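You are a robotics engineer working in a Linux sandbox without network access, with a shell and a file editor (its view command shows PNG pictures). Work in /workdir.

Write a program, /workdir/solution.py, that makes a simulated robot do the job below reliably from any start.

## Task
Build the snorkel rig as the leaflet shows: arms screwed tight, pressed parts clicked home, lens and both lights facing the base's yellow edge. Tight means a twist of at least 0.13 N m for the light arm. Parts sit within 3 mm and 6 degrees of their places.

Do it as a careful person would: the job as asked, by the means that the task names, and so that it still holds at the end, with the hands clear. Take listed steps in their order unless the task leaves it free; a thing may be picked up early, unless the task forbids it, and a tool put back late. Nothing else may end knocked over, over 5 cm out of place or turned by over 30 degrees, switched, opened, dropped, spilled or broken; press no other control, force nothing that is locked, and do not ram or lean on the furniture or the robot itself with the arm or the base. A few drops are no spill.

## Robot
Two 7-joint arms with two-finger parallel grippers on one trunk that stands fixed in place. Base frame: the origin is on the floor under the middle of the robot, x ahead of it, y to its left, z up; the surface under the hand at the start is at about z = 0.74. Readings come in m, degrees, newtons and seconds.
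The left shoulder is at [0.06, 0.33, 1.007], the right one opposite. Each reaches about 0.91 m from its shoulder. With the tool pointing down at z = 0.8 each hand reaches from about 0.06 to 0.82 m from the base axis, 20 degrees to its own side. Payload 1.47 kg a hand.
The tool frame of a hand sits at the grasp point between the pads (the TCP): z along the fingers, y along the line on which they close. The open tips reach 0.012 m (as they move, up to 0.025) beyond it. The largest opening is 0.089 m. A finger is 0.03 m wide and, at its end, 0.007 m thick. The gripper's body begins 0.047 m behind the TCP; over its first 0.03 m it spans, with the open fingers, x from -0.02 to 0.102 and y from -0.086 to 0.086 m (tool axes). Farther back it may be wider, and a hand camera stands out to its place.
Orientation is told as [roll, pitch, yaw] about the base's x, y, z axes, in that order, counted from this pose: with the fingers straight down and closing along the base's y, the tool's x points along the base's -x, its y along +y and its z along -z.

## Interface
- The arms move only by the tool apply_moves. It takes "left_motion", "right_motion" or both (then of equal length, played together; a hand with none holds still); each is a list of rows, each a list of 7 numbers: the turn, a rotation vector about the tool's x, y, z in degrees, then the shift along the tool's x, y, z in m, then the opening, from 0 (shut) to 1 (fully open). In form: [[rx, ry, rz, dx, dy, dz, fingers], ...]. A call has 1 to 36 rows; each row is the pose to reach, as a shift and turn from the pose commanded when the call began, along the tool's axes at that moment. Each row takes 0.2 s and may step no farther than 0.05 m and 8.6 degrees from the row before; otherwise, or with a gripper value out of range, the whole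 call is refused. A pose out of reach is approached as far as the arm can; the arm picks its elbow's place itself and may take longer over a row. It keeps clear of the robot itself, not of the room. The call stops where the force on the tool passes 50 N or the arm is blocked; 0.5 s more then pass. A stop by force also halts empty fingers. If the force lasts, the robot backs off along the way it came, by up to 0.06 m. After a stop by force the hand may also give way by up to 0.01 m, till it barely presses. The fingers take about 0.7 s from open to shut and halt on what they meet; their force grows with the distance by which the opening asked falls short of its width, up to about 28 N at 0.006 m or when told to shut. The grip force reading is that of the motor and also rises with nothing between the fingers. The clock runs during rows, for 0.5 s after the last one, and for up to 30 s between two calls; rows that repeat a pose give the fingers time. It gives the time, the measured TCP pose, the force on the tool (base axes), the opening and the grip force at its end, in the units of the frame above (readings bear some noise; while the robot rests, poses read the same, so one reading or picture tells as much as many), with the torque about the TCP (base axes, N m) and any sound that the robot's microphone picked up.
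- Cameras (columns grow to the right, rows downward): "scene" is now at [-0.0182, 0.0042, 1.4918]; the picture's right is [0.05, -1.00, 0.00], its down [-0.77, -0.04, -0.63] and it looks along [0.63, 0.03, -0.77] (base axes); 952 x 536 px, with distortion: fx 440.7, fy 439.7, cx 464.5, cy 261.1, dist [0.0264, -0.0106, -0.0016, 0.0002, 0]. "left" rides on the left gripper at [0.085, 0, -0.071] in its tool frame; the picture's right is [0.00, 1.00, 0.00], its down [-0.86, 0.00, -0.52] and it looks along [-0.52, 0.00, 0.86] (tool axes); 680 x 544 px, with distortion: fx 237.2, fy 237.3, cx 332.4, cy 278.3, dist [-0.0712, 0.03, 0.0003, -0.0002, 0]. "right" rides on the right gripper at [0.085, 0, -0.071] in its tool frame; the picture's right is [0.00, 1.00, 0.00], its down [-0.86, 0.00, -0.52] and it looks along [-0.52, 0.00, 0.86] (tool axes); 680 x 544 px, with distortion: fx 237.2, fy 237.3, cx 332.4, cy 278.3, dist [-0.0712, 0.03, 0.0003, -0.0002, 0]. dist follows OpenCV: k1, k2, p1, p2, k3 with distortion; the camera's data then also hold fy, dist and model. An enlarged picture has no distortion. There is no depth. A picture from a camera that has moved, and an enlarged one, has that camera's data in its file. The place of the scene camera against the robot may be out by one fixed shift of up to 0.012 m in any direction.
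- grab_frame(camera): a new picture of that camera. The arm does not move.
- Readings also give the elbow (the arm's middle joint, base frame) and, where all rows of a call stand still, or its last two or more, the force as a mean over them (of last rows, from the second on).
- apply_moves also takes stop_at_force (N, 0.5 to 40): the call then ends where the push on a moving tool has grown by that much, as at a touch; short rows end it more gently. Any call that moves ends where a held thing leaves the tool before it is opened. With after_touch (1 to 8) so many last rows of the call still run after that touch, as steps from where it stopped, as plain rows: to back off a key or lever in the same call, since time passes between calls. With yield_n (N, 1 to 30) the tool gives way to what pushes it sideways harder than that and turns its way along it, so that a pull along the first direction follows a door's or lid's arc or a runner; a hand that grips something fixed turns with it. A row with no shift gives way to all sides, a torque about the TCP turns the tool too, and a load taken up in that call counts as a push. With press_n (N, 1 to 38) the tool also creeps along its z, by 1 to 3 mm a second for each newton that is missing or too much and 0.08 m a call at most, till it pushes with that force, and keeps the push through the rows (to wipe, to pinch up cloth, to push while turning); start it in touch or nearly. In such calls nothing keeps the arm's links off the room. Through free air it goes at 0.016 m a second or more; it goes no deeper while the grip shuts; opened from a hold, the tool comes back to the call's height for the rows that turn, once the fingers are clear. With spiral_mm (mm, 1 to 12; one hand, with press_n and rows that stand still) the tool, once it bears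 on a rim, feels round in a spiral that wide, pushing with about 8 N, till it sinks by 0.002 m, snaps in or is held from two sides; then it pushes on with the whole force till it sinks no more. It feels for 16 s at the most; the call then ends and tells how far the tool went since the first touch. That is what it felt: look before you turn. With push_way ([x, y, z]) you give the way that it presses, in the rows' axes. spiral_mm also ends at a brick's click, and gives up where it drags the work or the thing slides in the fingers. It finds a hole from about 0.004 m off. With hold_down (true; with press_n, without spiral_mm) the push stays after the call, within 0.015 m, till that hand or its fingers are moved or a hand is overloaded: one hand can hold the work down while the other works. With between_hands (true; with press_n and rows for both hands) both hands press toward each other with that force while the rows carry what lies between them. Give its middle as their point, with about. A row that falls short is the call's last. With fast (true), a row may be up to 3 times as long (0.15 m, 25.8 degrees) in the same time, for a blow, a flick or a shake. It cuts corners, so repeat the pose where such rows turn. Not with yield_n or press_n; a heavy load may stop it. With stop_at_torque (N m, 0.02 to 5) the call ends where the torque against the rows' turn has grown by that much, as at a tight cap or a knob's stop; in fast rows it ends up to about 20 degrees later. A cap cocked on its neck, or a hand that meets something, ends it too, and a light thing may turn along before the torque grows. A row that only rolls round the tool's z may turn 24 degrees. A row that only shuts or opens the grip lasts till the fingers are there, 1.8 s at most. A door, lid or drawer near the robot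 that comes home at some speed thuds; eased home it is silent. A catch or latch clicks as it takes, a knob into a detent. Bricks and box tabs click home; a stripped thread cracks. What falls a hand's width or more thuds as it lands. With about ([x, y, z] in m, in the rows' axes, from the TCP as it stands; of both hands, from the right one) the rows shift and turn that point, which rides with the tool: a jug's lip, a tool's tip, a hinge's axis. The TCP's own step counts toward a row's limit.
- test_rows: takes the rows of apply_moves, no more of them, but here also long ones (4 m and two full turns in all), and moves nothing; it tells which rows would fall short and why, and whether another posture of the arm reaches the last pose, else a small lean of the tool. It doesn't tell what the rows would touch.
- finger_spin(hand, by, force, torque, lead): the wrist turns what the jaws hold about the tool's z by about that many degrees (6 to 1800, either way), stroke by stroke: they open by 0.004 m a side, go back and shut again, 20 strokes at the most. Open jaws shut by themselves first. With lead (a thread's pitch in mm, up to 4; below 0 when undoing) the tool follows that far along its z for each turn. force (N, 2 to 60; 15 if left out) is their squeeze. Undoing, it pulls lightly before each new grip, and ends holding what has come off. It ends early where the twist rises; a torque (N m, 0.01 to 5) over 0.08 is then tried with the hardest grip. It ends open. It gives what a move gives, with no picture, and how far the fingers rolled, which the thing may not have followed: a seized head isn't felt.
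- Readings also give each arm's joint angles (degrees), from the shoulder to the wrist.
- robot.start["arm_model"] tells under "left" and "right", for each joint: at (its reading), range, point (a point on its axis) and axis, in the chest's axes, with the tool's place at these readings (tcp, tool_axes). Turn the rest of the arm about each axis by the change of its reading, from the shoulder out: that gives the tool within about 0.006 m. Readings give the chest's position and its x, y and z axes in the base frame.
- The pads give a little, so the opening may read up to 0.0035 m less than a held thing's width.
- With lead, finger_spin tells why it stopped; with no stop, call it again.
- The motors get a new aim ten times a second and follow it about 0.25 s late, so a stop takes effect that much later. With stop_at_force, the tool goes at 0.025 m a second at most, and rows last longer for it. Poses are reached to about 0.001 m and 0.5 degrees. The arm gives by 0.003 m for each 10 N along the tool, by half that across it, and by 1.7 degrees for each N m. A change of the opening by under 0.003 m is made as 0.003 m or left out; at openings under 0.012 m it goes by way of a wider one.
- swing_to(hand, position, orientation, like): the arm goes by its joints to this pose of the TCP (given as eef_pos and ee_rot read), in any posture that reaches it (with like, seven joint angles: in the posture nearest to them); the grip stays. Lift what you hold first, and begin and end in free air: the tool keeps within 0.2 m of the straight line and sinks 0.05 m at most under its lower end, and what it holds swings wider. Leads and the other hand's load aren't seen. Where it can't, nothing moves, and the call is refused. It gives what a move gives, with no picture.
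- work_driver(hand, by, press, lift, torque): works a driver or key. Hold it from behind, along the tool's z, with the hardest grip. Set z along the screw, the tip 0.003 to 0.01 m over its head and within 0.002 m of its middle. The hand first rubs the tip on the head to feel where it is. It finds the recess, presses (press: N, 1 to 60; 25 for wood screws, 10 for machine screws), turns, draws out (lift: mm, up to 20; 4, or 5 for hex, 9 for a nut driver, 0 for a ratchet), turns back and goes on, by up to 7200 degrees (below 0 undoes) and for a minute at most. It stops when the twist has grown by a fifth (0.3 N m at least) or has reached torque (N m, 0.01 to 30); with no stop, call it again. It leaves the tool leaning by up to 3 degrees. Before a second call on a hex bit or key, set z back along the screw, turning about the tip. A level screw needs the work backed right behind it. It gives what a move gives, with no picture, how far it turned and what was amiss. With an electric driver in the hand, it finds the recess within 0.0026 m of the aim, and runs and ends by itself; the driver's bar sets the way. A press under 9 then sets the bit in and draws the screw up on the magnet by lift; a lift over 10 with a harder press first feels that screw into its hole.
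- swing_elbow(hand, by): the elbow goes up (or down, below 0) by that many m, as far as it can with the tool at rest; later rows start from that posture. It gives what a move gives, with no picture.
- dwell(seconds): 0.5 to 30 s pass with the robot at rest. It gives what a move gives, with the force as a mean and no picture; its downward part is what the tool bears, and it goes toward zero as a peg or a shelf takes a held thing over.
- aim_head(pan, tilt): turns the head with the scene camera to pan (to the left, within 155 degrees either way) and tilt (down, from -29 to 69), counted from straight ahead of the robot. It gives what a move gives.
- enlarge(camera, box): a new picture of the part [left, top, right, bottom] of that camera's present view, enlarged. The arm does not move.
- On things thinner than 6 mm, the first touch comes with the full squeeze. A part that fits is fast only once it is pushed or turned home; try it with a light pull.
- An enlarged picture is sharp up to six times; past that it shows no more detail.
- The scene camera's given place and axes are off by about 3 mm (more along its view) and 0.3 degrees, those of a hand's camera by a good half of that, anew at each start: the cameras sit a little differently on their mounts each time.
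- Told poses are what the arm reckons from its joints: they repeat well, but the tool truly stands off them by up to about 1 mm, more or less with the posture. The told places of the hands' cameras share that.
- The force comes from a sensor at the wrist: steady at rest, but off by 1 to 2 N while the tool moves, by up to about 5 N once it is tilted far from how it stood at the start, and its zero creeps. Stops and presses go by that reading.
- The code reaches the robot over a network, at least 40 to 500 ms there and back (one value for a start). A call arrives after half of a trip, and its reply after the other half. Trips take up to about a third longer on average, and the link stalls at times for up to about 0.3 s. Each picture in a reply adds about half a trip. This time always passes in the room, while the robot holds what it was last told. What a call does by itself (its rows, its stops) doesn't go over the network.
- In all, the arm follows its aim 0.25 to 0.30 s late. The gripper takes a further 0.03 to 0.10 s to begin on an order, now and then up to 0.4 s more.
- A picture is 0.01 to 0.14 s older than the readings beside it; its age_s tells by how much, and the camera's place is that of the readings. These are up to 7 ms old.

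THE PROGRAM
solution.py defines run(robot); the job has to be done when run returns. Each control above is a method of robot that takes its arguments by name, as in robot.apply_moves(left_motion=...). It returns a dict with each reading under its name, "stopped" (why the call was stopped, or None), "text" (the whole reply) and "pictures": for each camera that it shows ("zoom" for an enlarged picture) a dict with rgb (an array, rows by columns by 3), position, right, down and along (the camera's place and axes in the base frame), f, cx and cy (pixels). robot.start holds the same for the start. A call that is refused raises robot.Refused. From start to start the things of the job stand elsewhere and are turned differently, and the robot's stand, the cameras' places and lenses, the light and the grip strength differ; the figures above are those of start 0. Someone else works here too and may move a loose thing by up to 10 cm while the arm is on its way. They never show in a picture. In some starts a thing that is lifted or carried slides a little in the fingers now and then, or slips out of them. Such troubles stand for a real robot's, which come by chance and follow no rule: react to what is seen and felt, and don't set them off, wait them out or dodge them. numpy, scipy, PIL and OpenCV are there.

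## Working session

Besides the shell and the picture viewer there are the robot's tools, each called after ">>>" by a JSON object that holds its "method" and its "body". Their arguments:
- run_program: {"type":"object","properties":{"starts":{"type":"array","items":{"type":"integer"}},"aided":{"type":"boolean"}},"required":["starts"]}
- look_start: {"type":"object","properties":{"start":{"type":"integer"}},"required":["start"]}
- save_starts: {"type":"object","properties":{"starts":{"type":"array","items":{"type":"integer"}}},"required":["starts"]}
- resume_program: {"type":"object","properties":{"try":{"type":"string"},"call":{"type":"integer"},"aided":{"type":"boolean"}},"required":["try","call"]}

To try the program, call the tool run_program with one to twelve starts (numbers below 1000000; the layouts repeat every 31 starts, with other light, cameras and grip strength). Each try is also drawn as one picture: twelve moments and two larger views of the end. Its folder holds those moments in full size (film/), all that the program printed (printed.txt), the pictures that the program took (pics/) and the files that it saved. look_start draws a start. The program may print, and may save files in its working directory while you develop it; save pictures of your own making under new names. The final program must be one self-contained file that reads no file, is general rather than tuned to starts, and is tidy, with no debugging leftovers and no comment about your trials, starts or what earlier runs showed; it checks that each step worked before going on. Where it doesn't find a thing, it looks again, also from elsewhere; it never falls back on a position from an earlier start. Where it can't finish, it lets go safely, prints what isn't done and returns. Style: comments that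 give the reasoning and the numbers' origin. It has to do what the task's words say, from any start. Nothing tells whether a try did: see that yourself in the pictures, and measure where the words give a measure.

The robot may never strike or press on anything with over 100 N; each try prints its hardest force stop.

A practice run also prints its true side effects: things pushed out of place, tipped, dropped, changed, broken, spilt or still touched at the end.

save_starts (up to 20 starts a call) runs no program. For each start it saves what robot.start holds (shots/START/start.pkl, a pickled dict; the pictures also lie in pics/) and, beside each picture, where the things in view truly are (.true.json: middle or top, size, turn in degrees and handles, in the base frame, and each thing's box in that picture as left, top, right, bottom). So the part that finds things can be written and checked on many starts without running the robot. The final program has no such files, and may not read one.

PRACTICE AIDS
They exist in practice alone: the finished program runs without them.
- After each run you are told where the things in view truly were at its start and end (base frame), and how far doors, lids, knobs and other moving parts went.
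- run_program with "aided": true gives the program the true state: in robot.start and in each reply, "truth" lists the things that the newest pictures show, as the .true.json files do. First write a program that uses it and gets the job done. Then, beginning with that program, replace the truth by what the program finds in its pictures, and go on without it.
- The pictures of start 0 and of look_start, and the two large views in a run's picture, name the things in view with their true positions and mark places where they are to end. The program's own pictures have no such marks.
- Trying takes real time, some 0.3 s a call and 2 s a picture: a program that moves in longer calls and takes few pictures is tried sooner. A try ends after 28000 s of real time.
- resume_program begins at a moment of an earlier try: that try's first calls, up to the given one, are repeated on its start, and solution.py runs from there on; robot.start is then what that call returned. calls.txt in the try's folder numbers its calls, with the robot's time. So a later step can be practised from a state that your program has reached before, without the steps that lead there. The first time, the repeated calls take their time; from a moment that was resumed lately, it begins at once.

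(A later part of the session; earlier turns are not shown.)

>>> {"method": "run_program", "body": {"starts": [186,187,188,189,190,191,192,193,194,195,196,197]}}

```text
start 186: the program ran to its end; ended at 1102 s after 532 calls; force stops 0; side effects: none; picture: runs/040_start186/film.png
truly, at the start (base frame, m): rig base middle [0.515, 0.019, 0.797], turned 117.0 degrees; white dive camera middle [0.713, -0.299, 0.766], turned -94.0 degrees; anti-fog cartridge middle [0.53, -0.418, 0.766], turned -72.0 degrees; dive filter middle [0.588, -0.327, 0.78], turned -84.0 degrees; bridge bar middle [0.748, 0.085, 0.762], turned -91.0 degrees; blue grip middle [0.589, 0.212, 0.782], turned 148.0 degrees; orange float middle [0.819, 0.282, 0.761], turned -144.0 degrees; orange float middle [0.501, 0.199, 0.761], turned -146.0 degrees; blue grip middle [0.657, 0.194, 0.782], turned 114.0 degrees; orange float middle [0.782, -0.279, 0.761], turned -116.0 degrees; orange float middle [0.684, -0.124, 0.761], turned -26.0 degrees; dive housing middle [0.454, -0.212, 0.761], turned 91.0 degrees; housing lid middle [0.585, -0.181, 0.753], turned 65.0 degrees; bubble level middle [0.528, -0.33, 0.748], turned -180.0 degrees; light arm middle [0.613, 0.476, 0.809], turned -56.0 degrees; dive light middle [0.528, 0.452, 0.767], turned -121.0 degrees
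truly, at the end (base frame, m): rig base middle [0.514, 0.019, 0.797], turned 116.0 degrees; white dive camera middle [0.517, 0.012, 0.781], turned 116.0 degrees; dive filter middle [0.541, 0.024, 0.788], turned 117.0 degrees; bridge bar middle [0.514, 0.018, 0.844], turned 116.0 degrees; blue grip middle [0.469, 0.108, 0.793], turned 129.0 degrees; orange float middle [0.47, 0.108, 0.923], turned -178.0 degrees; orange float middle [0.47, 0.108, 0.881], turned -134.0 degrees; blue grip middle [0.558, -0.07, 0.793], turned 94.0 degrees; orange float middle [0.558, -0.071, 0.923], turned -90.0 degrees; orange float middle [0.558, -0.071, 0.881], turned -14.0 degrees; dive housing middle [0.519, 0.022, 0.772], turned 116.0 degrees; housing lid middle [0.513, 0.019, 0.8], turned 116.0 degrees; bubble level middle [0.514, 0.018, 0.853], turned -138.0 degrees; light arm middle [0.469, 0.108, 0.901], turned -123.0 degrees; dive light middle [0.558, -0.071, 0.97], turned 116.0 degrees; light arm middle [0.558, -0.071, 0.901], turned -105.0 degrees
The snorkel rig is built.

start 187: the program ran to its end; ended at 1257 s after 618 calls; force stops 0; side effects: none; picture: runs/040_start187/film.png
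truly, at the start (base frame, m): rig base middle [0.547, -0.07, 0.797], turned -90.0 degrees; white dive camera middle [0.378, -0.163, 0.766], turned -53.0 degrees; anti-fog cartridge middle [0.447, -0.514, 0.766], turned -69.0 degrees; dive filter middle [0.626, -0.331, 0.78], turned -84.0 degrees; bridge bar middle [0.66, -0.045, 0.759], turned -108.0 degrees; blue grip middle [0.687, 0.133, 0.782], turned 78.0 degrees; orange float middle [0.797, 0.161, 0.761], turned -73.0 degrees; orange float middle [0.43, -0.021, 0.761], turned 152.0 degrees; blue grip middle [0.429, 0.085, 0.782], turned 15.0 degrees; orange float middle [0.675, -0.489, 0.761], turned 4.0 degrees; orange float middle [0.615, -0.414, 0.761], turned 152.0 degrees; dive housing middle [0.465, -0.323, 0.761], turned 125.0 degrees; housing lid middle [0.718, -0.256, 0.753], turned 87.0 degrees; bubble level middle [0.542, -0.505, 0.748], turned -178.0 degrees; light arm middle [0.638, 0.313, 0.809], turned -104.0 degrees; dive light middle [0.544, 0.379, 0.765], turned 109.0 degrees
truly, at the end (base frame, m): rig base middle [0.544, -0.07, 0.797], turned -91.0 degrees; white dive camera middle [0.545, -0.062, 0.781], turned -91.0 degrees; anti-fog cartridge middle [0.545, -0.103, 0.781], turned 89.0 degrees; dive filter middle [0.518, -0.062, 0.788], turned 89.0 degrees; bridge bar middle [0.545, -0.07, 0.844], turned -91.0 degrees; blue grip middle [0.543, -0.17, 0.793], turned 47.0 degrees; orange float middle [0.547, 0.03, 0.923], turned -88.0 degrees; orange float middle [0.546, 0.029, 0.881], turned 166.0 degrees; blue grip middle [0.546, 0.03, 0.793], turned 14.0 degrees; orange float middle [0.543, -0.17, 0.923], turned 33.0 degrees; orange float middle [0.544, -0.171, 0.881], turned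 -179.0 degrees; dive housing middle [0.538, -0.07, 0.772], turned -91.0 degrees; housing lid middle [0.545, -0.07, 0.8], turned 89.0 degrees; bubble level middle [0.545, -0.07, 0.853], turned -135.0 degrees; light arm middle [0.543, -0.17, 0.901], turned 153.0 degrees; dive light middle [0.546, 0.03, 0.97], turned -90.0 degrees
The snorkel rig is built.

start 188: the program ran to its end; ended at 1376 s after 657 calls; force stops 0; side effects: none; picture: runs/040_start188/film.png
truly, at the start (base frame, m): rig base middle [0.61, 0.059, 0.797], turned -87.0 degrees; white dive camera middle [0.671, -0.442, 0.766], turned 94.0 degrees; anti-fog cartridge middle [0.581, -0.289, 0.766], turned -45.0 degrees; dive filter middle [0.665, -0.278, 0.78], turned -86.0 degrees; bridge bar middle [0.762, 0.098, 0.762], turned -81.0 degrees; blue grip middle [0.528, 0.161, 0.782], turned 73.0 degrees; orange float middle [0.362, 0.316, 0.761], turned 164.0 degrees; orange float middle [0.629, 0.247, 0.761], turned -58.0 degrees; blue grip middle [0.402, 0.236, 0.782], turned 48.0 degrees; orange float middle [0.888, -0.22, 0.761], turned 178.0 degrees; orange float middle [0.718, -0.119, 0.761], turned -144.0 degrees; dive housing middle [0.476, -0.032, 0.761], turned 55.0 degrees; housing lid middle [0.394, -0.17, 0.753], turned -170.0 degrees; bubble level middle [0.547, -0.143, 0.748], turned -45.0 degrees; light arm middle [0.691, 0.454, 0.809], turned -84.0 degrees; dive light middle [0.59, 0.53, 0.755], turned -126.0 degrees
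truly, at the end (base frame, m): rig base middle [0.608, 0.053, 0.797], turned -86.0 degrees; white dive camera middle [0.608, 0.062, 0.781], turned -86.0 degrees; anti-fog cartridge middle [0.611, 0.021, 0.781], turned 94.0 degrees; dive filter middle [0.582, 0.059, 0.788], turned -86.0 degrees; bridge bar middle [0.609, 0.053, 0.844], turned 94.0 degrees; blue grip middle [0.602, 0.153, 0.793], turned 92.0 degrees; orange float middle [0.602, 0.153, 0.923], turned 154.0 degrees; orange float middle [0.602, 0.153, 0.881], turned -99.0 degrees; blue grip middle [0.616, -0.046, 0.793], turned 22.0 degrees; orange float middle [0.616, -0.046, 0.923], turned -172.0 degrees; orange float middle [0.617, -0.046, 0.881], turned -139.0 degrees; dive housing middle [0.602, 0.053, 0.772], turned -86.0 degrees; housing lid middle [0.609, 0.053, 0.8], turned 94.0 degrees; bubble level middle [0.609, 0.053, 0.853], turned -26.0 degrees; light arm middle [0.616, -0.046, 0.901], turned -156.0 degrees; dive light middle [0.602, 0.153, 0.97], turned -87.0 degrees
The snorkel rig is built.

start 189: the program ran to its end; ended at 1121 s after 579 calls; force stops 0; side effects: none; picture: runs/040_start189/film.png
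truly, at the start (base frame, m): rig base middle [0.465, 0.171, 0.797], turned 178.0 degrees; white dive camera middle [0.768, -0.225, 0.766], turned -141.0 degrees; anti-fog cartridge middle [0.573, -0.364, 0.766], turned -95.0 degrees; dive filter middle [0.615, -0.247, 0.78], turned -77.0 degrees; bridge bar middle [0.799, 0.028, 0.762], turned -82.0 degrees; blue grip middle [0.613, 0.049, 0.782], turned -116.0 degrees; orange float middle [0.923, 0.396, 0.761], turned 18.0 degrees; orange float middle [0.734, 0.235, 0.761], turned 117.0 degrees; blue grip middle [0.43, 0.333, 0.782], turned -86.0 degrees; orange float middle [0.706, -0.337, 0.761], turned -88.0 degrees; orange float middle [0.472, -0.332, 0.761], turned -28.0 degrees; dive housing middle [0.445, 0.006, 0.761], turned -9.0 degrees; housing lid middle [0.605, -0.085, 0.753], turned 78.0 degrees; bubble level middle [0.7, -0.067, 0.748], turned -37.0 degrees; light arm middle [0.738, 0.511, 0.809], turned -66.0 degrees; dive light middle [0.677, 0.394, 0.767], turned -146.0 degrees
truly, at the end (base frame, m): rig base middle [0.464, 0.171, 0.797], turned 178.0 degrees; white dive camera middle [0.472, 0.169, 0.781], turned 178.0 degrees; anti-fog cartridge middle [0.431, 0.171, 0.781], turned 177.0 degrees; dive filter middle [0.473, 0.196, 0.788], turned -3.0 degrees; bridge bar middle [0.464, 0.17, 0.844], turned 177.0 degrees; blue grip middle [0.564, 0.165, 0.793], turned -103.0 degrees; orange float middle [0.564, 0.165, 0.923], turned 15.0 degrees; orange float middle [0.564, 0.166, 0.881], turned 130.0 degrees; blue grip middle [0.364, 0.174, 0.793], turned -117.0 degrees; orange float middle [0.364, 0.174, 0.923], turned -30.0 degrees; orange float middle [0.364, 0.174, 0.881], turned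 29.0 degrees; dive housing middle [0.464, 0.176, 0.772], turned 178.0 degrees; housing lid middle [0.464, 0.17, 0.8], turned -2.0 degrees; bubble level middle [0.464, 0.17, 0.853], turned 4.0 degrees; light arm middle [0.364, 0.174, 0.901], turned -127.0 degrees; dive light middle [0.364, 0.174, 0.97], turned 177.0 degrees
The snorkel rig is built.

start 190: the program ran to its end; ended at 1285 s after 596 calls; force stops 0; side effects: none; picture: runs/040_start190/film.png
truly, at the start (base frame, m): rig base middle [0.589, -0.044, 0.797], turned -92.0 degrees; white dive camera middle [0.402, -0.13, 0.766], turned 59.0 degrees; anti-fog cartridge middle [0.5, -0.384, 0.766], turned -51.0 degrees; dive filter middle [0.628, -0.47, 0.78], turned -75.0 degrees; bridge bar middle [0.723, -0.153, 0.748], turned -102.0 degrees; blue grip middle [0.632, 0.128, 0.782], turned 140.0 degrees; orange float middle [0.794, 0.124, 0.761], turned -154.0 degrees; orange float middle [0.688, 0.053, 0.761], turned 30.0 degrees; blue grip middle [0.496, -0.024, 0.782], turned -105.0 degrees; orange float middle [0.626, -0.357, 0.761], turned -84.0 degrees; orange float middle [0.583, -0.234, 0.761], turned 164.0 degrees; dive housing middle [0.463, -0.232, 0.761], turned 104.0 degrees; housing lid middle [0.334, -0.297, 0.753], turned 83.0 degrees; bubble level middle [0.44, -0.358, 0.748], turned -149.0 degrees; light arm middle [0.582, 0.369, 0.809], turned -59.0 degrees; dive light middle [0.433, 0.333, 0.762], turned 101.0 degrees
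truly, at the end (base frame, m): rig base middle [0.586, -0.045, 0.797], turned -93.0 degrees; white dive camera middle [0.588, -0.037, 0.781], turned -93.0 degrees; anti-fog cartridge middle [0.586, -0.078, 0.781], turned 87.0 degrees; dive filter middle [0.561, -0.036, 0.788], turned 88.0 degrees; bridge bar middle [0.587, -0.045, 0.844], turned -93.0 degrees; blue grip middle [0.592, 0.056, 0.793], turned 108.0 degrees; orange float middle [0.591, 0.055, 0.923], turned -172.0 degrees; orange float middle [0.592, 0.055, 0.881], turned 26.0 degrees; blue grip middle [0.583, -0.145, 0.793], turned -122.0 degrees; orange float middle [0.583, -0.145, 0.923], turned -72.0 degrees; orange float middle [0.583, -0.145, 0.881], turned 146.0 degrees; dive housing middle [0.581, -0.045, 0.772], turned -93.0 degrees; housing lid middle [0.587, -0.045, 0.8], turned 87.0 degrees; bubble level middle [0.587, -0.045, 0.853], turned -121.0 degrees; light arm middle [0.583, -0.145, 0.901], turned -153.0 degrees; dive light middle [0.583, -0.145, 0.97], turned -93.0 degrees
The snorkel rig is built.

start 191: the program ran to its end; ended at 1296 s after 641 calls; force stops 0; side effects: none; picture: runs/040_start191/film.png
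truly, at the start (base frame, m): rig base middle [0.452, -0.114, 0.797], turned -179.0 degrees; white dive camera middle [0.553, -0.214, 0.766], turned -115.0 degrees; anti-fog cartridge middle [0.463, -0.447, 0.766], turned -77.0 degrees; dive filter middle [0.706, -0.362, 0.78], turned -85.0 degrees; bridge bar middle [0.439, 0.061, 0.748], turned -179.0 degrees; blue grip middle [0.459, 0.349, 0.782], turned -141.0 degrees; orange float middle [0.673, 0.062, 0.761], turned 57.0 degrees; orange float middle [0.814, 0.125, 0.761], turned 34.0 degrees; blue grip middle [0.622, -0.089, 0.782], turned 82.0 degrees; orange float middle [0.699, -0.266, 0.761], turned 123.0 degrees; orange float middle [0.553, -0.385, 0.761], turned -102.0 degrees; dive housing middle [0.357, -0.269, 0.761], turned 37.0 degrees; housing lid middle [0.718, -0.501, 0.753], turned 167.0 degrees; bubble level middle [0.623, -0.279, 0.748], turned 176.0 degrees; light arm middle [0.691, 0.261, 0.809], turned -89.0 degrees; dive light middle [0.412, 0.148, 0.755], turned -171.0 degrees
truly, at the end (base frame, m): rig base middle [0.45, -0.112, 0.797], turned -179.0 degrees; white dive camera middle [0.459, -0.112, 0.781], turned -179.0 degrees; anti-fog cartridge middle [0.417, -0.114, 0.781], turned 1.0 degrees; dive filter middle [0.458, -0.086, 0.788], turned 1.0 degrees; bridge bar middle [0.45, -0.113, 0.844], turned -179.0 degrees; blue grip middle [0.35, -0.115, 0.793], turned 132.0 degrees; orange float middle [0.55, -0.11, 0.881], turned 34.0 degrees; orange float middle [0.351, -0.116, 0.923], turned 5.0 degrees; blue grip middle [0.55, -0.111, 0.793], turned 89.0 degrees; orange float middle [0.55, -0.111, 0.923], turned 110.0 degrees; orange float middle [0.35, -0.115, 0.881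], turned -71.0 degrees; dive housing middle [0.45, -0.106, 0.772], turned -179.0 degrees; housing lid middle [0.45, -0.113, 0.8], turned -179.0 degrees; bubble level middle [0.45, -0.113, 0.853], turned -152.0 degrees; light arm middle [0.35, -0.115, 0.901], turned -165.0 degrees; dive light middle [0.55, -0.11, 0.97], turned -178.0 degrees
The snorkel rig is built.

start 192: the program ran to its end; ended at 1401 s after 703 calls; force stops 0; side effects: none; picture: runs/040_start192/film.png
truly, at the start (base frame, m): rig base middle [0.428, 0.1, 0.797], turned 169.0 degrees; white dive camera middle [0.656, -0.213, 0.766], turned 155.0 degrees; anti-fog cartridge middle [0.552, -0.435, 0.766], turned -57.0 degrees; dive filter middle [0.595, -0.343, 0.78], turned -91.0 degrees; bridge bar middle [0.648, 0.055, 0.762], turned -97.0 degrees; blue grip middle [0.811, 0.399, 0.782], turned -115.0 degrees; orange float middle [0.73, 0.419, 0.761], turned 123.0 degrees; orange float middle [0.736, 0.236, 0.761], turned -108.0 degrees; blue grip middle [0.853, 0.321, 0.782], turned -65.0 degrees; orange float middle [0.67, -0.335, 0.761], turned 144.0 degrees; orange float middle [0.393, -0.105, 0.761], turned -129.0 degrees; dive housing middle [0.467, -0.526, 0.761], turned -138.0 degrees; housing lid middle [0.543, -0.119, 0.753], turned -169.0 degrees; bubble level middle [0.404, -0.386, 0.748], turned -164.0 degrees; light arm middle [0.625, 0.397, 0.809], turned -78.0 degrees; dive light middle [0.517, 0.195, 0.755], turned -91.0 degrees
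truly, at the end (base frame, m): rig base middle [0.427, 0.096, 0.797], turned 170.0 degrees; white dive camera middle [0.435, 0.094, 0.781], turned 170.0 degrees; anti-fog cartridge middle [0.395, 0.101, 0.781], turned -10.0 degrees; dive filter middle [0.439, 0.12, 0.788], turned -10.0 degrees; bridge bar middle [0.428, 0.095, 0.844], turned -10.0 degrees; blue grip middle [0.328, 0.112, 0.793], turned -155.0 degrees; orange float middle [0.525, 0.079, 0.923], turned 99.0 degrees; orange float middle [0.328, 0.112, 0.881], turned -133.0 degrees; blue grip middle [0.526, 0.078, 0.793], turned -89.0 degrees; orange float middle [0.328, 0.112, 0.923], turned -150.0 degrees; orange float middle [0.525, 0.079, 0.881], turned -93.0 degrees; dive housing middle [0.428, 0.102, 0.772], turned 170.0 degrees; housing lid middle [0.427, 0.096, 0.8], turned 170.0 degrees; bubble level middle [0.428, 0.095, 0.853], turned -96.0 degrees; light arm middle [0.328, 0.112, 0.901], turned -131.0 degrees; dive light middle [0.526, 0.079, 0.97], turned 170.0 degrees
The snorkel rig is built.

start 193: the program ran to its end; ended at 1285 s after 640 calls; force stops 0; side effects: none; picture: runs/040_start193/film.png
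truly, at the start (base frame, m): rig base middle [0.616, 0.159, 0.797], turned -102.0 degrees; white dive camera middle [0.548, -0.5, 0.766], turned 149.0 degrees; anti-fog cartridge middle [0.65, -0.317, 0.766], turned -75.0 degrees; dive filter middle [0.576, -0.305, 0.78], turned -98.0 degrees; bridge bar middle [0.726, 0.045, 0.762], turned -88.0 degrees; blue grip middle [0.481, 0.143, 0.782], turned -124.0 degrees; orange float middle [0.785, 0.501, 0.761], turned -103.0 degrees; orange float middle [0.937, 0.334, 0.761], turned 31.0 degrees; blue grip middle [0.461, 0.199, 0.782], turned 11.0 degrees; orange float middle [0.813, -0.334, 0.761], turned -105.0 degrees; orange float middle [0.455, -0.254, 0.761], turned -140.0 degrees; dive housing middle [0.443, -0.103, 0.761], turned 145.0 degrees; housing lid middle [0.456, 0.018, 0.753], turned -125.0 degrees; bubble level middle [0.736, -0.433, 0.748], turned -62.0 degrees; light arm middle [0.746, 0.421, 0.809], turned -90.0 degrees; dive light middle [0.59, 0.497, 0.757], turned 14.0 degrees
truly, at the end (base frame, m): rig base middle [0.616, 0.159, 0.797], turned -102.0 degrees; anti-fog cartridge middle [0.61, 0.127, 0.781], turned 78.0 degrees; dive filter middle [0.592, 0.172, 0.788], turned -103.0 degrees; bridge bar middle [0.617, 0.159, 0.844], turned 78.0 degrees; blue grip middle [0.596, 0.061, 0.793], turned -121.0 degrees; orange float middle [0.638, 0.256, 0.881], turned -130.0 degrees; orange float middle [0.595, 0.061, 0.923], turned 20.0 degrees; blue grip middle [0.637, 0.256, 0.793], turned 29.0 degrees; orange float middle [0.638, 0.256, 0.923], turned -26.0 degrees; orange float middle [0.596, 0.061, 0.881], turned -107.0 degrees; dive housing middle [0.61, 0.16, 0.772], turned -102.0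 degrees; housing lid middle [0.617, 0.159, 0.8], turned -102.0 degrees; bubble level middle [0.617, 0.159, 0.853], turned -29.0 degrees; light arm middle [0.638, 0.257, 0.901], turned -129.0 degrees; dive light middle [0.638, 0.257, 0.97], turned -102.0 degrees; light arm middle [0.595, 0.061, 0.901], turned -146.0 degrees
The snorkel rig is built.

start 194: the program ran to its end; ended at 1152 s after 571 calls; force stops 0; side effects: none; picture: runs/040_start194/film.png
truly, at the start (base frame, m): rig base middle [0.433, 0.017, 0.797], turned -169.0 degrees; white dive camera middle [0.773, -0.242, 0.766], turned -33.0 degrees; anti-fog cartridge middle [0.567, -0.396, 0.766], turned -68.0 degrees; dive filter middle [0.566, -0.322, 0.78], turned -115.0 degrees; bridge bar middle [0.649, 0.028, 0.748], turned -97.0 degrees; blue grip middle [0.44, 0.187, 0.782], turned -44.0 degrees; orange float middle [0.52, 0.228, 0.761], turned -77.0 degrees; orange float middle [0.739, 0.317, 0.761], turned 88.0 degrees; blue grip middle [0.756, 0.463, 0.782], turned -175.0 degrees; orange float middle [0.725, -0.377, 0.761], turned 155.0 degrees; orange float middle [0.653, -0.157, 0.761], turned -169.0 degrees; dive housing middle [0.431, -0.382, 0.761], turned 126.0 degrees; housing lid middle [0.521, -0.099, 0.753], turned -160.0 degrees; bubble level middle [0.7, -0.47, 0.748], turned -103.0 degrees; light arm middle [0.577, 0.39, 0.809], turned -114.0 degrees; dive light middle [0.499, 0.397, 0.767], turned -119.0 degrees
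truly, at the end (base frame, m): rig base middle [0.431, 0.018, 0.797], turned -169.0 degrees; white dive camera middle [0.44, 0.018, 0.781], turned -169.0 degrees; anti-fog cartridge middle [0.399, 0.01, 0.781], turned 11.0 degrees; dive filter middle [0.435, 0.044, 0.788], turned -170.0 degrees; bridge bar middle [0.431, 0.016, 0.844], turned -169.0 degrees; blue grip middle [0.53, 0.035, 0.793], turned -63.0 degrees; orange float middle [0.53, 0.035, 0.881], turned -96.0 degrees; orange float middle [0.53, 0.035, 0.923], turned 48.0 degrees; blue grip middle [0.333, -0.001, 0.793], turned 120.0 degrees; orange float middle [0.333, -0.002, 0.923], turned -150.0 degrees; orange float middle [0.334, -0.002, 0.881], turned -135.0 degrees; dive housing middle [0.43, 0.023, 0.772], turned -169.0 degrees; housing lid middle [0.432, 0.017, 0.8], turned -169.0 degrees; bubble level middle [0.431, 0.016, 0.853], turned -46.0 degrees; light arm middle [0.333, -0.002, 0.901], turned -180.0 degrees; dive light middle [0.333, -0.002, 0.97], turned -169.0 degrees
The snorkel rig is built.

start 195: the program ran to its end; ended at 1045 s after 507 calls; force stops 0; side effects: none; picture: runs/040_start195/film.png
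truly, at the start (base frame, m): rig base middle [0.52, -0.24, 0.797], turned 172.0 degrees; white dive camera middle [0.699, -0.377, 0.766], turned -68.0 degrees; anti-fog cartridge middle [0.544, -0.481, 0.766], turned -64.0 degrees; dive filter middle [0.608, -0.421, 0.78], turned -79.0 degrees; bridge bar middle [0.681, -0.08, 0.752], turned -166.0 degrees; blue grip middle [0.389, 0.123, 0.782], turned 6.0 degrees; orange float middle [0.807, 0.265, 0.761], turned 0.0 degrees; orange float middle [0.706, 0.162, 0.761], turned -6.0 degrees; blue grip middle [0.646, 0.102, 0.782], turned -67.0 degrees; orange float middle [0.888, -0.468, 0.761], turned -171.0 degrees; orange float middle [0.655, -0.562, 0.761], turned -162.0 degrees; dive housing middle [0.479, -0.393, 0.761], turned -78.0 degrees; housing lid middle [0.494, -0.055, 0.753], turned -128.0 degrees; bubble level middle [0.476, -0.586, 0.748], turned 131.0 degrees; light arm middle [0.724, 0.343, 0.809], turned -94.0 degrees; dive light middle [0.62, 0.408, 0.76], turned 165.0 degrees
truly, at the end (base frame, m): rig base middle [0.519, -0.241, 0.797], turned 170.0 degrees; white dive camera middle [0.527, -0.244, 0.781], turned 170.0 degrees; anti-fog cartridge middle [0.487, -0.237, 0.781], turned -10.0 degrees; dive filter middle [0.532, -0.218, 0.788], turned -10.0 degrees; bridge bar middle [0.519, -0.242, 0.844], turned 170.0 degrees; blue grip middle [0.421, -0.226, 0.793], turned -36.0 degrees; orange float middle [0.42, -0.225, 0.923], turned -55.0 degrees; orange float middle [0.42, -0.225, 0.881], turned -46.0 degrees; blue grip middle [0.618, -0.259, 0.793], turned -92.0 degrees; orange float middle [0.617, -0.259, 0.923], turned -151.0 degrees; orange float middle [0.617, -0.26, 0.881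], turned -142.0 degrees; dive housing middle [0.52, -0.236, 0.772], turned 170.0 degrees; housing lid middle [0.519, -0.242, 0.8], turned 170.0 degrees; bubble level middle [0.519, -0.242, 0.853], turned -178.0 degrees; light arm middle [0.42, -0.225, 0.901], turned -163.0 degrees; dive light middle [0.42, -0.225, 0.97], turned 170.0 degrees
The snorkel rig is built.

start 196: the program ran to its end; ended at 1077 s after 500 calls; force stops 0; side effects: none; picture: runs/040_start196/film.png
truly, at the start (base frame, m): rig base middle [0.466, -0.015, 0.797], turned 58.0 degrees; white dive camera middle [0.531, -0.551, 0.766], turned 124.0 degrees; anti-fog cartridge middle [0.381, -0.405, 0.766], turned -55.0 degrees; dive filter middle [0.674, -0.309, 0.78], turned -86.0 degrees; bridge bar middle [0.686, 0.0, 0.759], turned 77.0 degrees; blue grip middle [0.581, 0.439, 0.782], turned 174.0 degrees; orange float middle [0.677, 0.164, 0.761], turned 55.0 degrees; orange float middle [0.836, 0.202, 0.761], turned -55.0 degrees; blue grip middle [0.662, 0.241, 0.782], turned -71.0 degrees; orange float middle [0.682, -0.449, 0.761], turned 103.0 degrees; orange float middle [0.294, -0.223, 0.761], turned -54.0 degrees; dive housing middle [0.694, -0.186, 0.761], turned 125.0 degrees; housing lid middle [0.477, -0.216, 0.753], turned 58.0 degrees; bubble level middle [0.753, -0.364, 0.748], turned 112.0 degrees; light arm middle [0.546, 0.309, 0.809], turned -108.0 degrees; dive light middle [0.335, 0.241, 0.755], turned -140.0 degrees
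truly, at the end (base frame, m): rig base middle [0.464, -0.019, 0.797], turned 57.0 degrees; white dive camera middle [0.459, -0.025, 0.781], turned 57.0 degrees; anti-fog cartridge middle [0.481, 0.009, 0.781], turned 56.0 degrees; dive filter middle [0.481, -0.039, 0.788], turned 57.0 degrees; bridge bar middle [0.463, -0.019, 0.844], turned 57.0 degrees; blue grip middle [0.518, 0.066, 0.793], turned 126.0 degrees; orange float middle [0.518, 0.065, 0.881], turned 37.0 degrees; orange float middle [0.518, 0.065, 0.923], turned -74.0 degrees; blue grip middle [0.408, -0.102, 0.793], turned -105.0 degrees; orange float middle [0.408, -0.102, 0.923], turned 145.0 degrees; orange float middle [0.408, -0.101, 0.881], turned -56.0 degrees; dive housing middle [0.468, -0.022, 0.772], turned 57.0 degrees; housing lid middle [0.463, -0.018, 0.8], turned 57.0 degrees; bubble level middle [0.463, -0.019, 0.853], turned 139.0 degrees; light arm middle [0.518, 0.065, 0.901], turned -157.0 degrees; dive light middle [0.408, -0.102, 0.97], turned 57.0 degrees
The snorkel rig is built.

start 197: the program ran to its end; ended at 1029 s after 525 calls; force stops 0; side effects: none; picture: runs/040_start197/film.png
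truly, at the start (base frame, m): rig base middle [0.568, -0.046, 0.797], turned -95.0 degrees; white dive camera middle [0.31, -0.354, 0.766], turned -139.0 degrees; anti-fog cartridge middle [0.556, -0.47, 0.766], turned -56.0 degrees; dive filter middle [0.633, -0.433, 0.78], turned -93.0 degrees; bridge bar middle [0.696, 0.012, 0.759], turned -72.0 degrees; blue grip middle [0.47, 0.005, 0.782], turned 127.0 degrees; orange float middle [0.352, 0.015, 0.761], turned -67.0 degrees; orange float middle [0.755, 0.206, 0.761], turned 16.0 degrees; blue grip middle [0.386, 0.186, 0.782], turned 124.0 degrees; orange float middle [0.576, -0.289, 0.761], turned 29.0 degrees; orange float middle [0.738, -0.382, 0.761], turned 6.0 degrees; dive housing middle [0.426, -0.291, 0.761], turned -148.0 degrees; housing lid middle [0.407, -0.058, 0.753], turned -3.0 degrees; bubble level middle [0.607, -0.522, 0.748], turned 29.0 degrees; light arm middle [0.65, 0.301, 0.809], turned -93.0 degrees; dive light middle [0.413, 0.102, 0.755], turned -40.0 degrees
truly, at the end (base frame, m): rig base middle [0.566, -0.047, 0.797], turned -96.0 degrees; white dive camera middle [0.568, -0.038, 0.781], turned -96.0 degrees; anti-fog cartridge middle [0.564, -0.08, 0.781], turned 84.0 degrees; dive filter middle [0.542, -0.036, 0.788], turned 84.0 degrees; bridge bar middle [0.567, -0.047, 0.844], turned -96.0 degrees; blue grip middle [0.577, 0.052, 0.793], turned 135.0 degrees; orange float middle [0.577, 0.052, 0.881], turned -58.0 degrees; orange float middle [0.577, 0.053, 0.923], turned -4.0 degrees; blue grip middle [0.557, -0.146, 0.793], turned 88.0 degrees; orange float middle [0.557, -0.146, 0.881], turned 54.0 degrees; orange float middle [0.557, -0.147, 0.923], turned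 31.0 degrees; dive housing middle [0.561, -0.046, 0.772], turned -96.0 degrees; housing lid middle [0.567, -0.047, 0.8], turned 84.0 degrees; bubble level middle [0.567, -0.047, 0.853], turned 69.0 degrees; light arm middle [0.557, -0.146, 0.901], turned 168.0 degrees; dive light middle [0.577, 0.053, 0.97], turned -95.0 degrees
The snorkel rig is built.
```

```bash
cd /workdir; for r in runs/040_start*; do echo "== $r"; grep -E "TROUBLE|EXC|Traceback|HUNT|torque" $r/log.txt | cut -c1-150 | head -14; done; ls runs/040_start186 runs/040_start186/film
```

```text
== runs/040_start186
[599s c287]    finge l {'by': 1440, 'lead': np.float64(1.25), 'torque': 0.19} d[-1.1 -1.7 -0.4] F[1.0, 0.2, -0.3] Tz0.0 w24.8  {'fingers rolled': 1090
[618s c288]    finge l {'by': 1440, 'lead': np.float64(1.25), 'torque': 0.19} d[-1.2 -1.7 -0.4] F[0.6, 0.4, -0.5] Tz-0.01 w24.8 the twist at the wrist
[720s c318]    finge l {'by': 1440, 'lead': np.float64(1.25), 'torque': 0.19} d[ 2.4  2.1 -0.3] F[0.3, 0.0, -0.6] Tz0.0 w24.8  {'fingers rolled': 1100
[740s c319]    finge l {'by': 1440, 'lead': np.float64(1.25), 'torque': 0.19} d[ 2.2  2.2 -0.6] F[0.6, 0.1, -0.6] Tz0.0 w24.8 the twist at the wrist r
== runs/040_start187
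[164s c86] TROUBLE the camera slipped out of the hand
[603s c291]    finge l {'by': 1440, 'lead': np.float64(1.25), 'torque': 0.19} d[ 1.5  0.1 -0.6] F[0.2, -0.2, 0.4] Tz0.01 w24.8  {'fingers rolled': 109
[622s c292]    finge l {'by': 1440, 'lead': np.float64(1.25), 'torque': 0.19} d[ 1.5  0.1 -0.3] F[0.2, -0.4, 0.6] Tz0.0 w24.8 the twist at the wrist r
[751s c340]    finge r {'by': 1440, 'lead': np.float64(1.25), 'torque': 0.19} d[-3.  -0.7 -1.2] F[-0.3, 0.7, -0.2] Tz-0.01 w24.8  {'fingers rolled': 1
[770s c341]    finge r {'by': 1440, 'lead': np.float64(1.25), 'torque': 0.19} d[-3.1 -0.5 -1. ] F[-0.3, 0.4, 0.0] Tz-0.01 w24.8 the twist at the wrist
[1134s c553] TROUBLE the light slipped out of the hand
== runs/040_start188
[664s c303]    finge l {'by': 1440, 'lead': np.float64(1.25), 'torque': 0.19} d[ 1.1 -0.1 -0.3] F[0.8, -0.5, -0.3] Tz0.03 w24.8  {'fingers rolled': 11
[684s c304]    finge l {'by': 1440, 'lead': np.float64(1.25), 'torque': 0.19} d[ 0.7  0.4 -0.8] F[0.3, -0.5, -0.2] Tz0.02 w24.8 the twist at the wrist
[780s c329]    finge l {'by': 1440, 'lead': np.float64(1.25), 'torque': 0.19} d[ 0.3 -0.5  1.2] F[0.4, -0.3, 0.1] Tz0.01 w24.8  {'fingers rolled': 107
[800s c330]    finge l {'by': 1440, 'lead': np.float64(1.25), 'torque': 0.19} d[ 0.2 -0.5  1.2] F[0.4, -0.4, -0.1] Tz0.01 w24.8 the twist at the wrist
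[1099s c514] TROUBLE the light doesn't go in
[1210s c570] TROUBLE the light slipped out of the hand
== runs/040_start189
[584s c289]    finge l {'by': 1440, 'lead': np.float64(1.25), 'torque': 0.19} d[ 0.3  0.6 -0.5] F[0.5, 0.4, 0.2] Tz0.0 w24.8 the twist at the wrist ro
[711s c332]    finge l {'by': 1440, 'lead': np.float64(1.25), 'torque': 0.19} d[ 0.2  0.4 -1.1] F[0.4, 0.4, 0.1] Tz0.0 w24.8 the twist at the wrist ro
== runs/040_start190
[83s c36] TROUBLE the housing slipped out of the hand
[512s c260] TROUBLE the bar slipped out of the hand
[705s c319]    finge l {'by': 1440, 'lead': np.float64(1.25), 'torque': 0.19} d[ 0.3  1.2 -0.4] F[0.4, 0.9, -0.1] Tz0.0 w24.9  {'fingers rolled': 1080
[725s c320]    finge l {'by': 1440, 'lead': np.float64(1.25), 'torque': 0.19} d[ 0.2  1.3 -0.5] F[0.2, 0.7, 0.0] Tz0.0 w24.9 the twist at the wrist ro
[853s c366]    finge r {'by': 1440, 'lead': np.float64(1.25), 'torque': 0.19} d[-0.6  0.3  1.4] F[0.4, 0.1, 0.1] Tz0.01 w24.9  {'fingers rolled': 1080
[872s c367]    finge r {'by': 1440, 'lead': np.float64(1.25), 'torque': 0.19} d[-0.5 -0.1  1.3] F[0.2, 0.0, -0.2] Tz0.0 w24.9 the twist at the wrist r
== runs/040_start191
[307s c173] TROUBLE the grip slipped out of the hand
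[388s c224] TROUBLE the grip slipped out of the hand
[437s c258] TROUBLE the left hand didn't get through
[690s c362]    finge l {'by': 1440, 'lead': np.float64(1.25), 'torque': 0.19} d[-0.3  0.7 -0.4] F[-1.0, 0.2, -0.5] Tz0.0 w24.8  {'fingers rolled': 105
[712s c363]    finge l {'by': 1440, 'lead': np.float64(1.25), 'torque': 0.19} d[ 0.2  0.8 -0.7] F[-0.7, 0.5, -0.6] Tz0.0 w24.8 the twist at the wrist 
[810s c387]    finge l {'by': 1440, 'lead': np.float64(1.25), 'torque': 0.19} d[0.5 0.8 2.5] F[-1.1, 0.4, -0.5] Tz0.01 w24.8  {'fingers rolled': 1090.
[830s c388]    finge l {'by': 1440, 'lead': np.float64(1.25), 'torque': 0.19} d[1.  0.7 2.8] F[-1.0, 0.5, -0.3] Tz0.01 w24.8 the twist at the wrist ro
[1160s c574] TROUBLE the light slipped out of the hand
== runs/040_start192
[296s c177] TROUBLE the filter slipped out of the hand
[350s c210] TROUBLE the filter isn't where it was
[810s c393]    finge l {'by': 1440, 'lead': np.float64(1.25), 'torque': 0.19} d[0.2 0.9 1.2] F[0.6, -0.6, 0.6] Tz0.03 w25.0 the twist at the wrist ros
[916s c418]    finge l {'by': 1440, 'lead': np.float64(1.25), 'torque': 0.19} d[-0.8  3.3 -0.2] F[0.6, -0.4, 0.3] Tz0.03 w25.0 the twist at the wrist 
[1030s c477] TROUBLE the float isn't where it was
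[1107s c528] TROUBLE the float slipped out of the hand
[1191s c582] TROUBLE the level slipped out of the hand
== runs/040_start193
[362s c210] TROUBLE the left hand didn't get through
[462s c248] TROUBLE no hand gets at the next part
[676s c340]    finge l {'by': 1440, 'lead': np.float64(1.25), 'torque': 0.19} d[ 0.5 -0.   0.2] F[-0.5, 0.4, -0.2] Tz0.0 w24.9  {'fingers rolled': 104
[697s c341]    finge l {'by': 1440, 'lead': np.float64(1.25), 'torque': 0.19} d[ 0.8  0.2 -0.1] F[-0.2, 0.4, -0.4] Tz-0.01 w24.9 the twist at the wris
[790s c365]    finge l {'by': 1440, 'lead': np.float64(1.25), 'torque': 0.19} d[-0.9 -0.4  0.8] F[0.0, 0.1, -0.1] Tz0.0 w24.9  {'fingers rolled': 1050
[812s c366]    finge l {'by': 1440, 'lead': np.float64(1.25), 'torque': 0.19} d[ 0.1 -0.3  0.2] F[-0.2, 0.1, -0.3] Tz0.0 w24.9 the twist at the wrist 
== runs/040_start194
[147s c89] TROUBLE the camera slipped out of the hand
[217s c119] TROUBLE the camera has moved
[691s c346]    finge l {'by': 1440, 'lead': np.float64(1.25), 'torque': 0.19} d[-0.2 -0.5 -0.2] F[-0.5, 0.7, -0.7] Tz0.0 w24.8  {'fingers rolled': 109
[710s c347]    finge l {'by': 1440, 'lead': np.float64(1.25), 'torque': 0.19} d[-0.7 -0.8 -0.9] F[-0.2, 0.6, -0.7] Tz0.0 w24.8 the twist at the wrist 
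[812s c371]    finge l {'by': 1440, 'lead': np.float64(1.25), 'torque': 0.19} d[1.2 0.5 2.5] F[-0.4, 0.4, -0.6] Tz0.0 w24.8 the twist at the wrist ros
== runs/040_start195
[521s c259]    finge r {'by': 1440, 'lead': np.float64(1.25), 'torque': 0.19} d[-0.2  0.3  4.4] F[-0.3, -0.4, 0.5] Tz0.02 w24.9  {'fingers rolled': 10
[553s c260]    finge r {'by': 1440, 'lead': np.float64(1.25), 'torque': 0.19} d[ 1.2 -2.6  4.1] F[-0.3, -0.6, 0.0] Tz0.02 w24.9 the twist at the wrist
[650s c284]    finge l {'by': 1440, 'lead': np.float64(1.25), 'torque': 0.19} d[1.3 0.6 0. ] F[0.3, 0.2, -0.5] Tz0.0 w24.9  {'fingers rolled': 1080.0,
[672s c285]    finge l {'by': 1440, 'lead': np.float64(1.25), 'torque': 0.19} d[0.8 0.9 0.1] F[0.5, 0.5, -1.0] Tz-0.01 w24.9 the twist at the wrist ro
== runs/040_start196
[560s c246]    finge l {'by': 1440, 'lead': np.float64(1.25), 'torque': 0.19} d[-1.6 -0.1  0.7] F[0.0, 0.1, -0.4] Tz0.0 w24.8 the twist at the wrist r
[658s c270]    finge l {'by': 1440, 'lead': np.float64(1.25), 'torque': 0.19} d[-1.   0.2 -1.1] F[0.5, 0.2, -0.8] Tz0.0 w24.8  {'fingers rolled': 1090
[677s c271]    finge l {'by': 1440, 'lead': np.float64(1.25), 'torque': 0.19} d[-1.1  0.5 -1.2] F[0.6, 0.7, -0.8] Tz0.0 w24.8 the twist at the wrist r
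== runs/040_start197
[503s c255]    finge l {'by': 1440, 'lead': np.float64(1.25), 'torque': 0.19} d[-1.2 -0.6 -0. ] F[0.2, -0.5, 0.4] Tz0.0 w24.8  {'fingers rolled': 1080
[523s c256]    finge l {'by': 1440, 'lead': np.float64(1.25), 'torque': 0.19} d[-1.5 -1.1 -0.1] F[0.1, -0.6, 0.0] Tz0.0 w24.8 the twist at the wrist r
[648s c302]    finge r {'by': 1440, 'lead': np.float64(1.25), 'torque': 0.19} d[-1.7  0.5  3.7] F[0.1, -0.4, 0.1] Tz0.0 w24.8  {'fingers rolled': 1100
[667s c303]    finge r {'by': 1440, 'lead': np.float64(1.25), 'torque': 0.19} d[-1.8  0.4  3.8] F[0.1, 0.1, 0.1] Tz0.0 w24.8 the twist at the wrist ro
runs/040_start186:
calls.txt
cases
film
film.png
log.txt
ov
pics
printed.txt
solution.py

runs/040_start186/film:
00_0s.png
01_56s.png
02_82s.png
03_121s.png
04_177s.png
05_220s.png
06_318s.png
07_398s.png
08_599s.png
09_887s.png
10_989s.png
11_1102s.png
```

View /workdir/runs/040_start192/film.png

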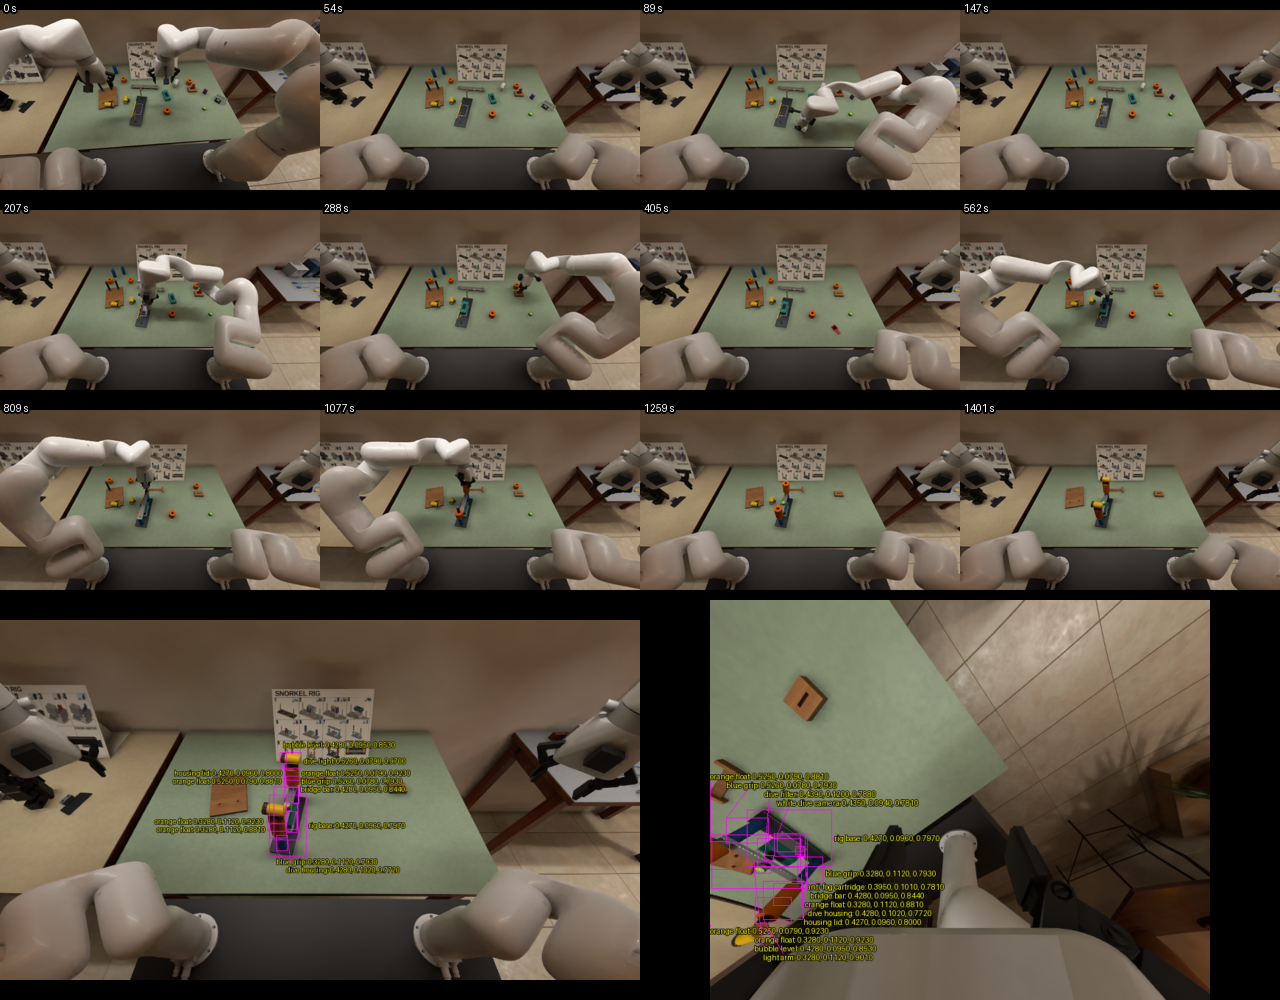

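```bash
cd /workdir && W=200 dev/lg 040_start193 | awk -F'c' '$1>=325 && $1<=500' | head -70; echo; echo ---191; W=200 dev/lg 040_start191 | awk -F'c' '$1>=385 && $1<=470' | head -50
```

```text
327c192 apply l d[0.7 -1.2 0.4] F[-0.4, 0.1, 0.3] Tz0.0 w29.9 FORCE 
330c195 verify grip seated d[-0.6 -0.8 0.3]r[0.3 0 0 ] [0.95 0.95 0.76] #44
330c195 ===== bar [0 0 95.5] cpu67
336c197 swing l [-69 -32 22 122 12 88 -10] [-142 52 136 119 -34 101 40] 3s 
336c198 ROUTE bar 5.2s l23(3.8)d3w10 l20(3.6)d3w10 l0(2.3)d6w28 l0(1.6)d6w28
349c202 go l [637 66 854]y-173l[0 0] 12s 
349c203 inspect bar l [726.3 48 752.3]y92.0l2.1 d[-3.5 -0.1 4.9]r[-2 45 -0.5] 0.9 n1 #45
349c203 route bar 0.1s l11(2.0)d12w28 l10(1.2)d12w28
356c206 go l [728 63 834]y92l[-11 1] 8s 
356c207 inspect bar l [726 46.5 752.6]y-88.1l4.4 d[0.1 -1.7 0.3]r[1.1 2.5 -0.1] 0.91 n2 #46
362c210 SHORT l [728 57 815]y92l[-10 4] for [730 57 815]y92l[-10 4] [-155 -94 34 23 156 106 -73]
362c210 TROUBLE the left hand didn't get through
362c210 ===== bar [0 0 95.5] cpu77
372c213 swing l [-151 -83 38 114 54 132 -63] [-142 52 136 119 -34 101 40] 4s 
372c214 STUDY bar
379c218 go l [632 65 859]y-173l[0 0] 7s 
379c219 inspect bar l [725.4 47.2 751.9]y-88.0l3.1 d[-0.9 0.9 -0.7]r[-1.7 -1.6 0.2] 0.91 n1 #47
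391c223 go r [641 -47 858]y120l[0 0] 12s 
391c224 inspect bar r [727 43 758.2]y-88.0l8.4 d[0 -4.5 6.3]r[1.8 -11.1 0.1] 0.79 n2 #48
391c224 route bar 0.1s l13(1.6)d12w28 l10(1.2)d12w28
407c228 go l [714 56 839]y-89l[-10 -9] 16s 
407c229 inspect bar l [726.2 45.5 753.6]y-87.9l2.7 d[0 2.5 -4.6]r[-0.1 5.7 0 ] 0.76 n3 #49
423c232 inspect bar l d[-0.4 -0.1 1.9]r[-1.1 -4 0 ] 0.75 n3 #50
447c237 go l [616 155 897]y78l[10 -2] 8s 
447c241 hold bar w28.8 d[0.4 0.1 2.6]r[0.1 0.1 0.3] [0.73 0.78] #51
447c241 rig d[-0.1 -0.3 2.2]r[-0.2 0 -0.2] met0.89/7 #52
447c241 LOW mouth base d[0 0 0]r[0 0 0] met0.00 #53 #54
455c243 apply l d[-0.3 0.5 -0.9] F[-0.9, 0.5, 0.2] Tz0.01 w28.8 FORCE 
457c246 verify bar seated d[0.6 -0.1 -1.9]r[0 0.6 -0.1] [0.93 0.93 1 ] #55
457c246 ===== stage
462c248 ROUTE float 0.4s NONE
462c248 ROUTE float 0.3s NONE
462c248 TROUBLE no hand gets at the next part
462c248 ===== stage
462c249 STUDY float
478c252 go l [822 297 864]y-90l[0 -30] 16s 
478c253 inspect float l [935.9 334.6 739.3]y-0.0l0.2 d[-5.7 -3 -0.8]r[0 -0.2 0 ] 0.97 n1 #56
484c255 go l [833 299 934]y120l[0 -30] 6s 
484c256 inspect float l [935.8 333.2 738 ]y-0.0l0.1 d[-0.1 -1.4 -1.3]r[-0.1 0.3 0 ] 0.8 n2 #57
484c256 ROUTE float 0.7s NONE
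484c256 ROUTE float 0.6s NONE
484c256 ROUTE float 0.3s l50(4.1)d12w46 l50(1.9)d12w46
484c256 ROUTE arm 0.1s l10(0.4)d42w16 l10(0.2)d42w16
498c259 go l [734 351 897]y-165l[3 -10] 14s 
498c260 inspect arm l [744.4 350.3 751.6]y-165.0l0.5 d[-3 -4.3 -0.4]r[-0.4 0.3 0 ] 0.74 n1 #58

---191
386c223 apply l [421.4 214.8 949.3] F[-0.3, 0.3, -0.8] Tz0.0 w0.0 the held thing left the tool
388c224 NOGO l [320 -135 941]y121l[0 0] 4s q[-92 36 119 134 -34 69 30] at [422 215 950]y164l[0 0] the grip slipped out of the hand
388c224 TROUBLE the grip slipped out of the hand
388c224 ===== grip [100 0 11] cpu60
391c230 SEEK far 0s grip:0.96 [601.7 423 756 ]y-49.3l90.7 #48
391c230 STUDY grip
398c233 go l [527 423 856]y-169l[0 0] 8s 
398c234 inspect grip l [603.2 424.5 755 ]y167.1l89.9 d[1.4 1.1 -0.4]r[0.7 0.7 0.6] 0.98 n1 #49
403c236 go l [483 450 855]y-49l[0 0] 5s 
403c237 inspect grip l [603.3 424.5 755.7]y-12.3l90.2 d[0.1 -0.1 0.4]r[-0.1 -0.4 0.1] 0.89 n2 #50
403c237 ROUTE grip 0.2s l50(2.4)d12w30 l40(1.5)d12w30 l0(0.2)d42w30 l0(0.2)d42w30
412c240 NEAR l wrist off 49 gap 299 [498 447 810]y168l[-11 -49] [-110 61 69 140 -141 9 63]
412c240 go l [497 448 811]y168l[-11 -49] 8s 
412c241 inspect grip l [603.3 424.4 755.8]y-12.3l90.3 d[0 -0.1 0.5]r[-0.1 -0.3 0 ] 0.88 n3 #51
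413c242 NEAR l wrist off 51 gap 279 [512 444 797]y168l[-11 -49] [-107 65 67 138 -143 12 62]
416c244 inspect grip l d[-1.1 0.1 0 ]r[0 0.1 0 ] 0.93 n3 #52
421c247 ROUTE grip held 0.1s l40(1.5)d12w30 l0(0.2)d42w30 l0(0.2)d42w30
425c249 NEAR l wrist off 137 gap 168 [438 359 828]y180l[0 40] [15 63 -36 71 -158 -95 158]
425c249 go l [437 360 828]y180l[0 40] 4s 
425c250 hold grip w26.8 d[-0.2 0 0.1]r[0.1 -0.2 -0.1] [0.91 0.91] #53
437c258 SHORT l [453 360 824]y180l[0 40] for [469 360 841]y180l[0 40] [1 63 -10 63 -175 -95 172]
437c258 NEAR l wrist off 145 gap 147 [453 360 824]y180l[0 40] [1 63 -10 63 -175 -95 172]
437c258 TROUBLE the left hand didn't get through
437c258 ===== grip [100 0 11] cpu63
438c259 SHORT l [451 360 832]y180l[0 39] for [320 530 1100]y-140l[0 0] [2 61 -10 64 -175 -94 172]
438c259 NEAR l wrist off 145 gap 155 [451 360 832]y180l[0 39] [2 61 -10 64 -175 -94 172]
445c262 swing l [2 59 -11 65 -175 -95 172] [-142 52 136 119 -34 101 40] 5s 
445c267 SEEK far 0s grip:0.97 [403.3 353.6 756.3]y55.1l90.9 moved24 #54
445c267 STUDY grip
453c270 go l [341 326 856]y179l[0 0] 7s 
453c271 inspect grip l [406 353.6 755.3]y-127.7l89.9 d[2.9 -0.1 -0.2]r[-0.8 0.6 0.1] 0.97 n1 #55
458c273 go l [304 292 855]y59l[0 0] 5s 
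458c274 inspect grip l [406.4 354.3 754.8]y52.4l90.3 d[0.3 0.8 -0.9]r[0.3 -0.3 -0.1] 0.89 n2 #56
458c274 ROUTE grip 0.4s r50(2.4)d12w30 r40(1.5)d12w30 r0(0.2)d42w30 r0(0.2)d42w30
```

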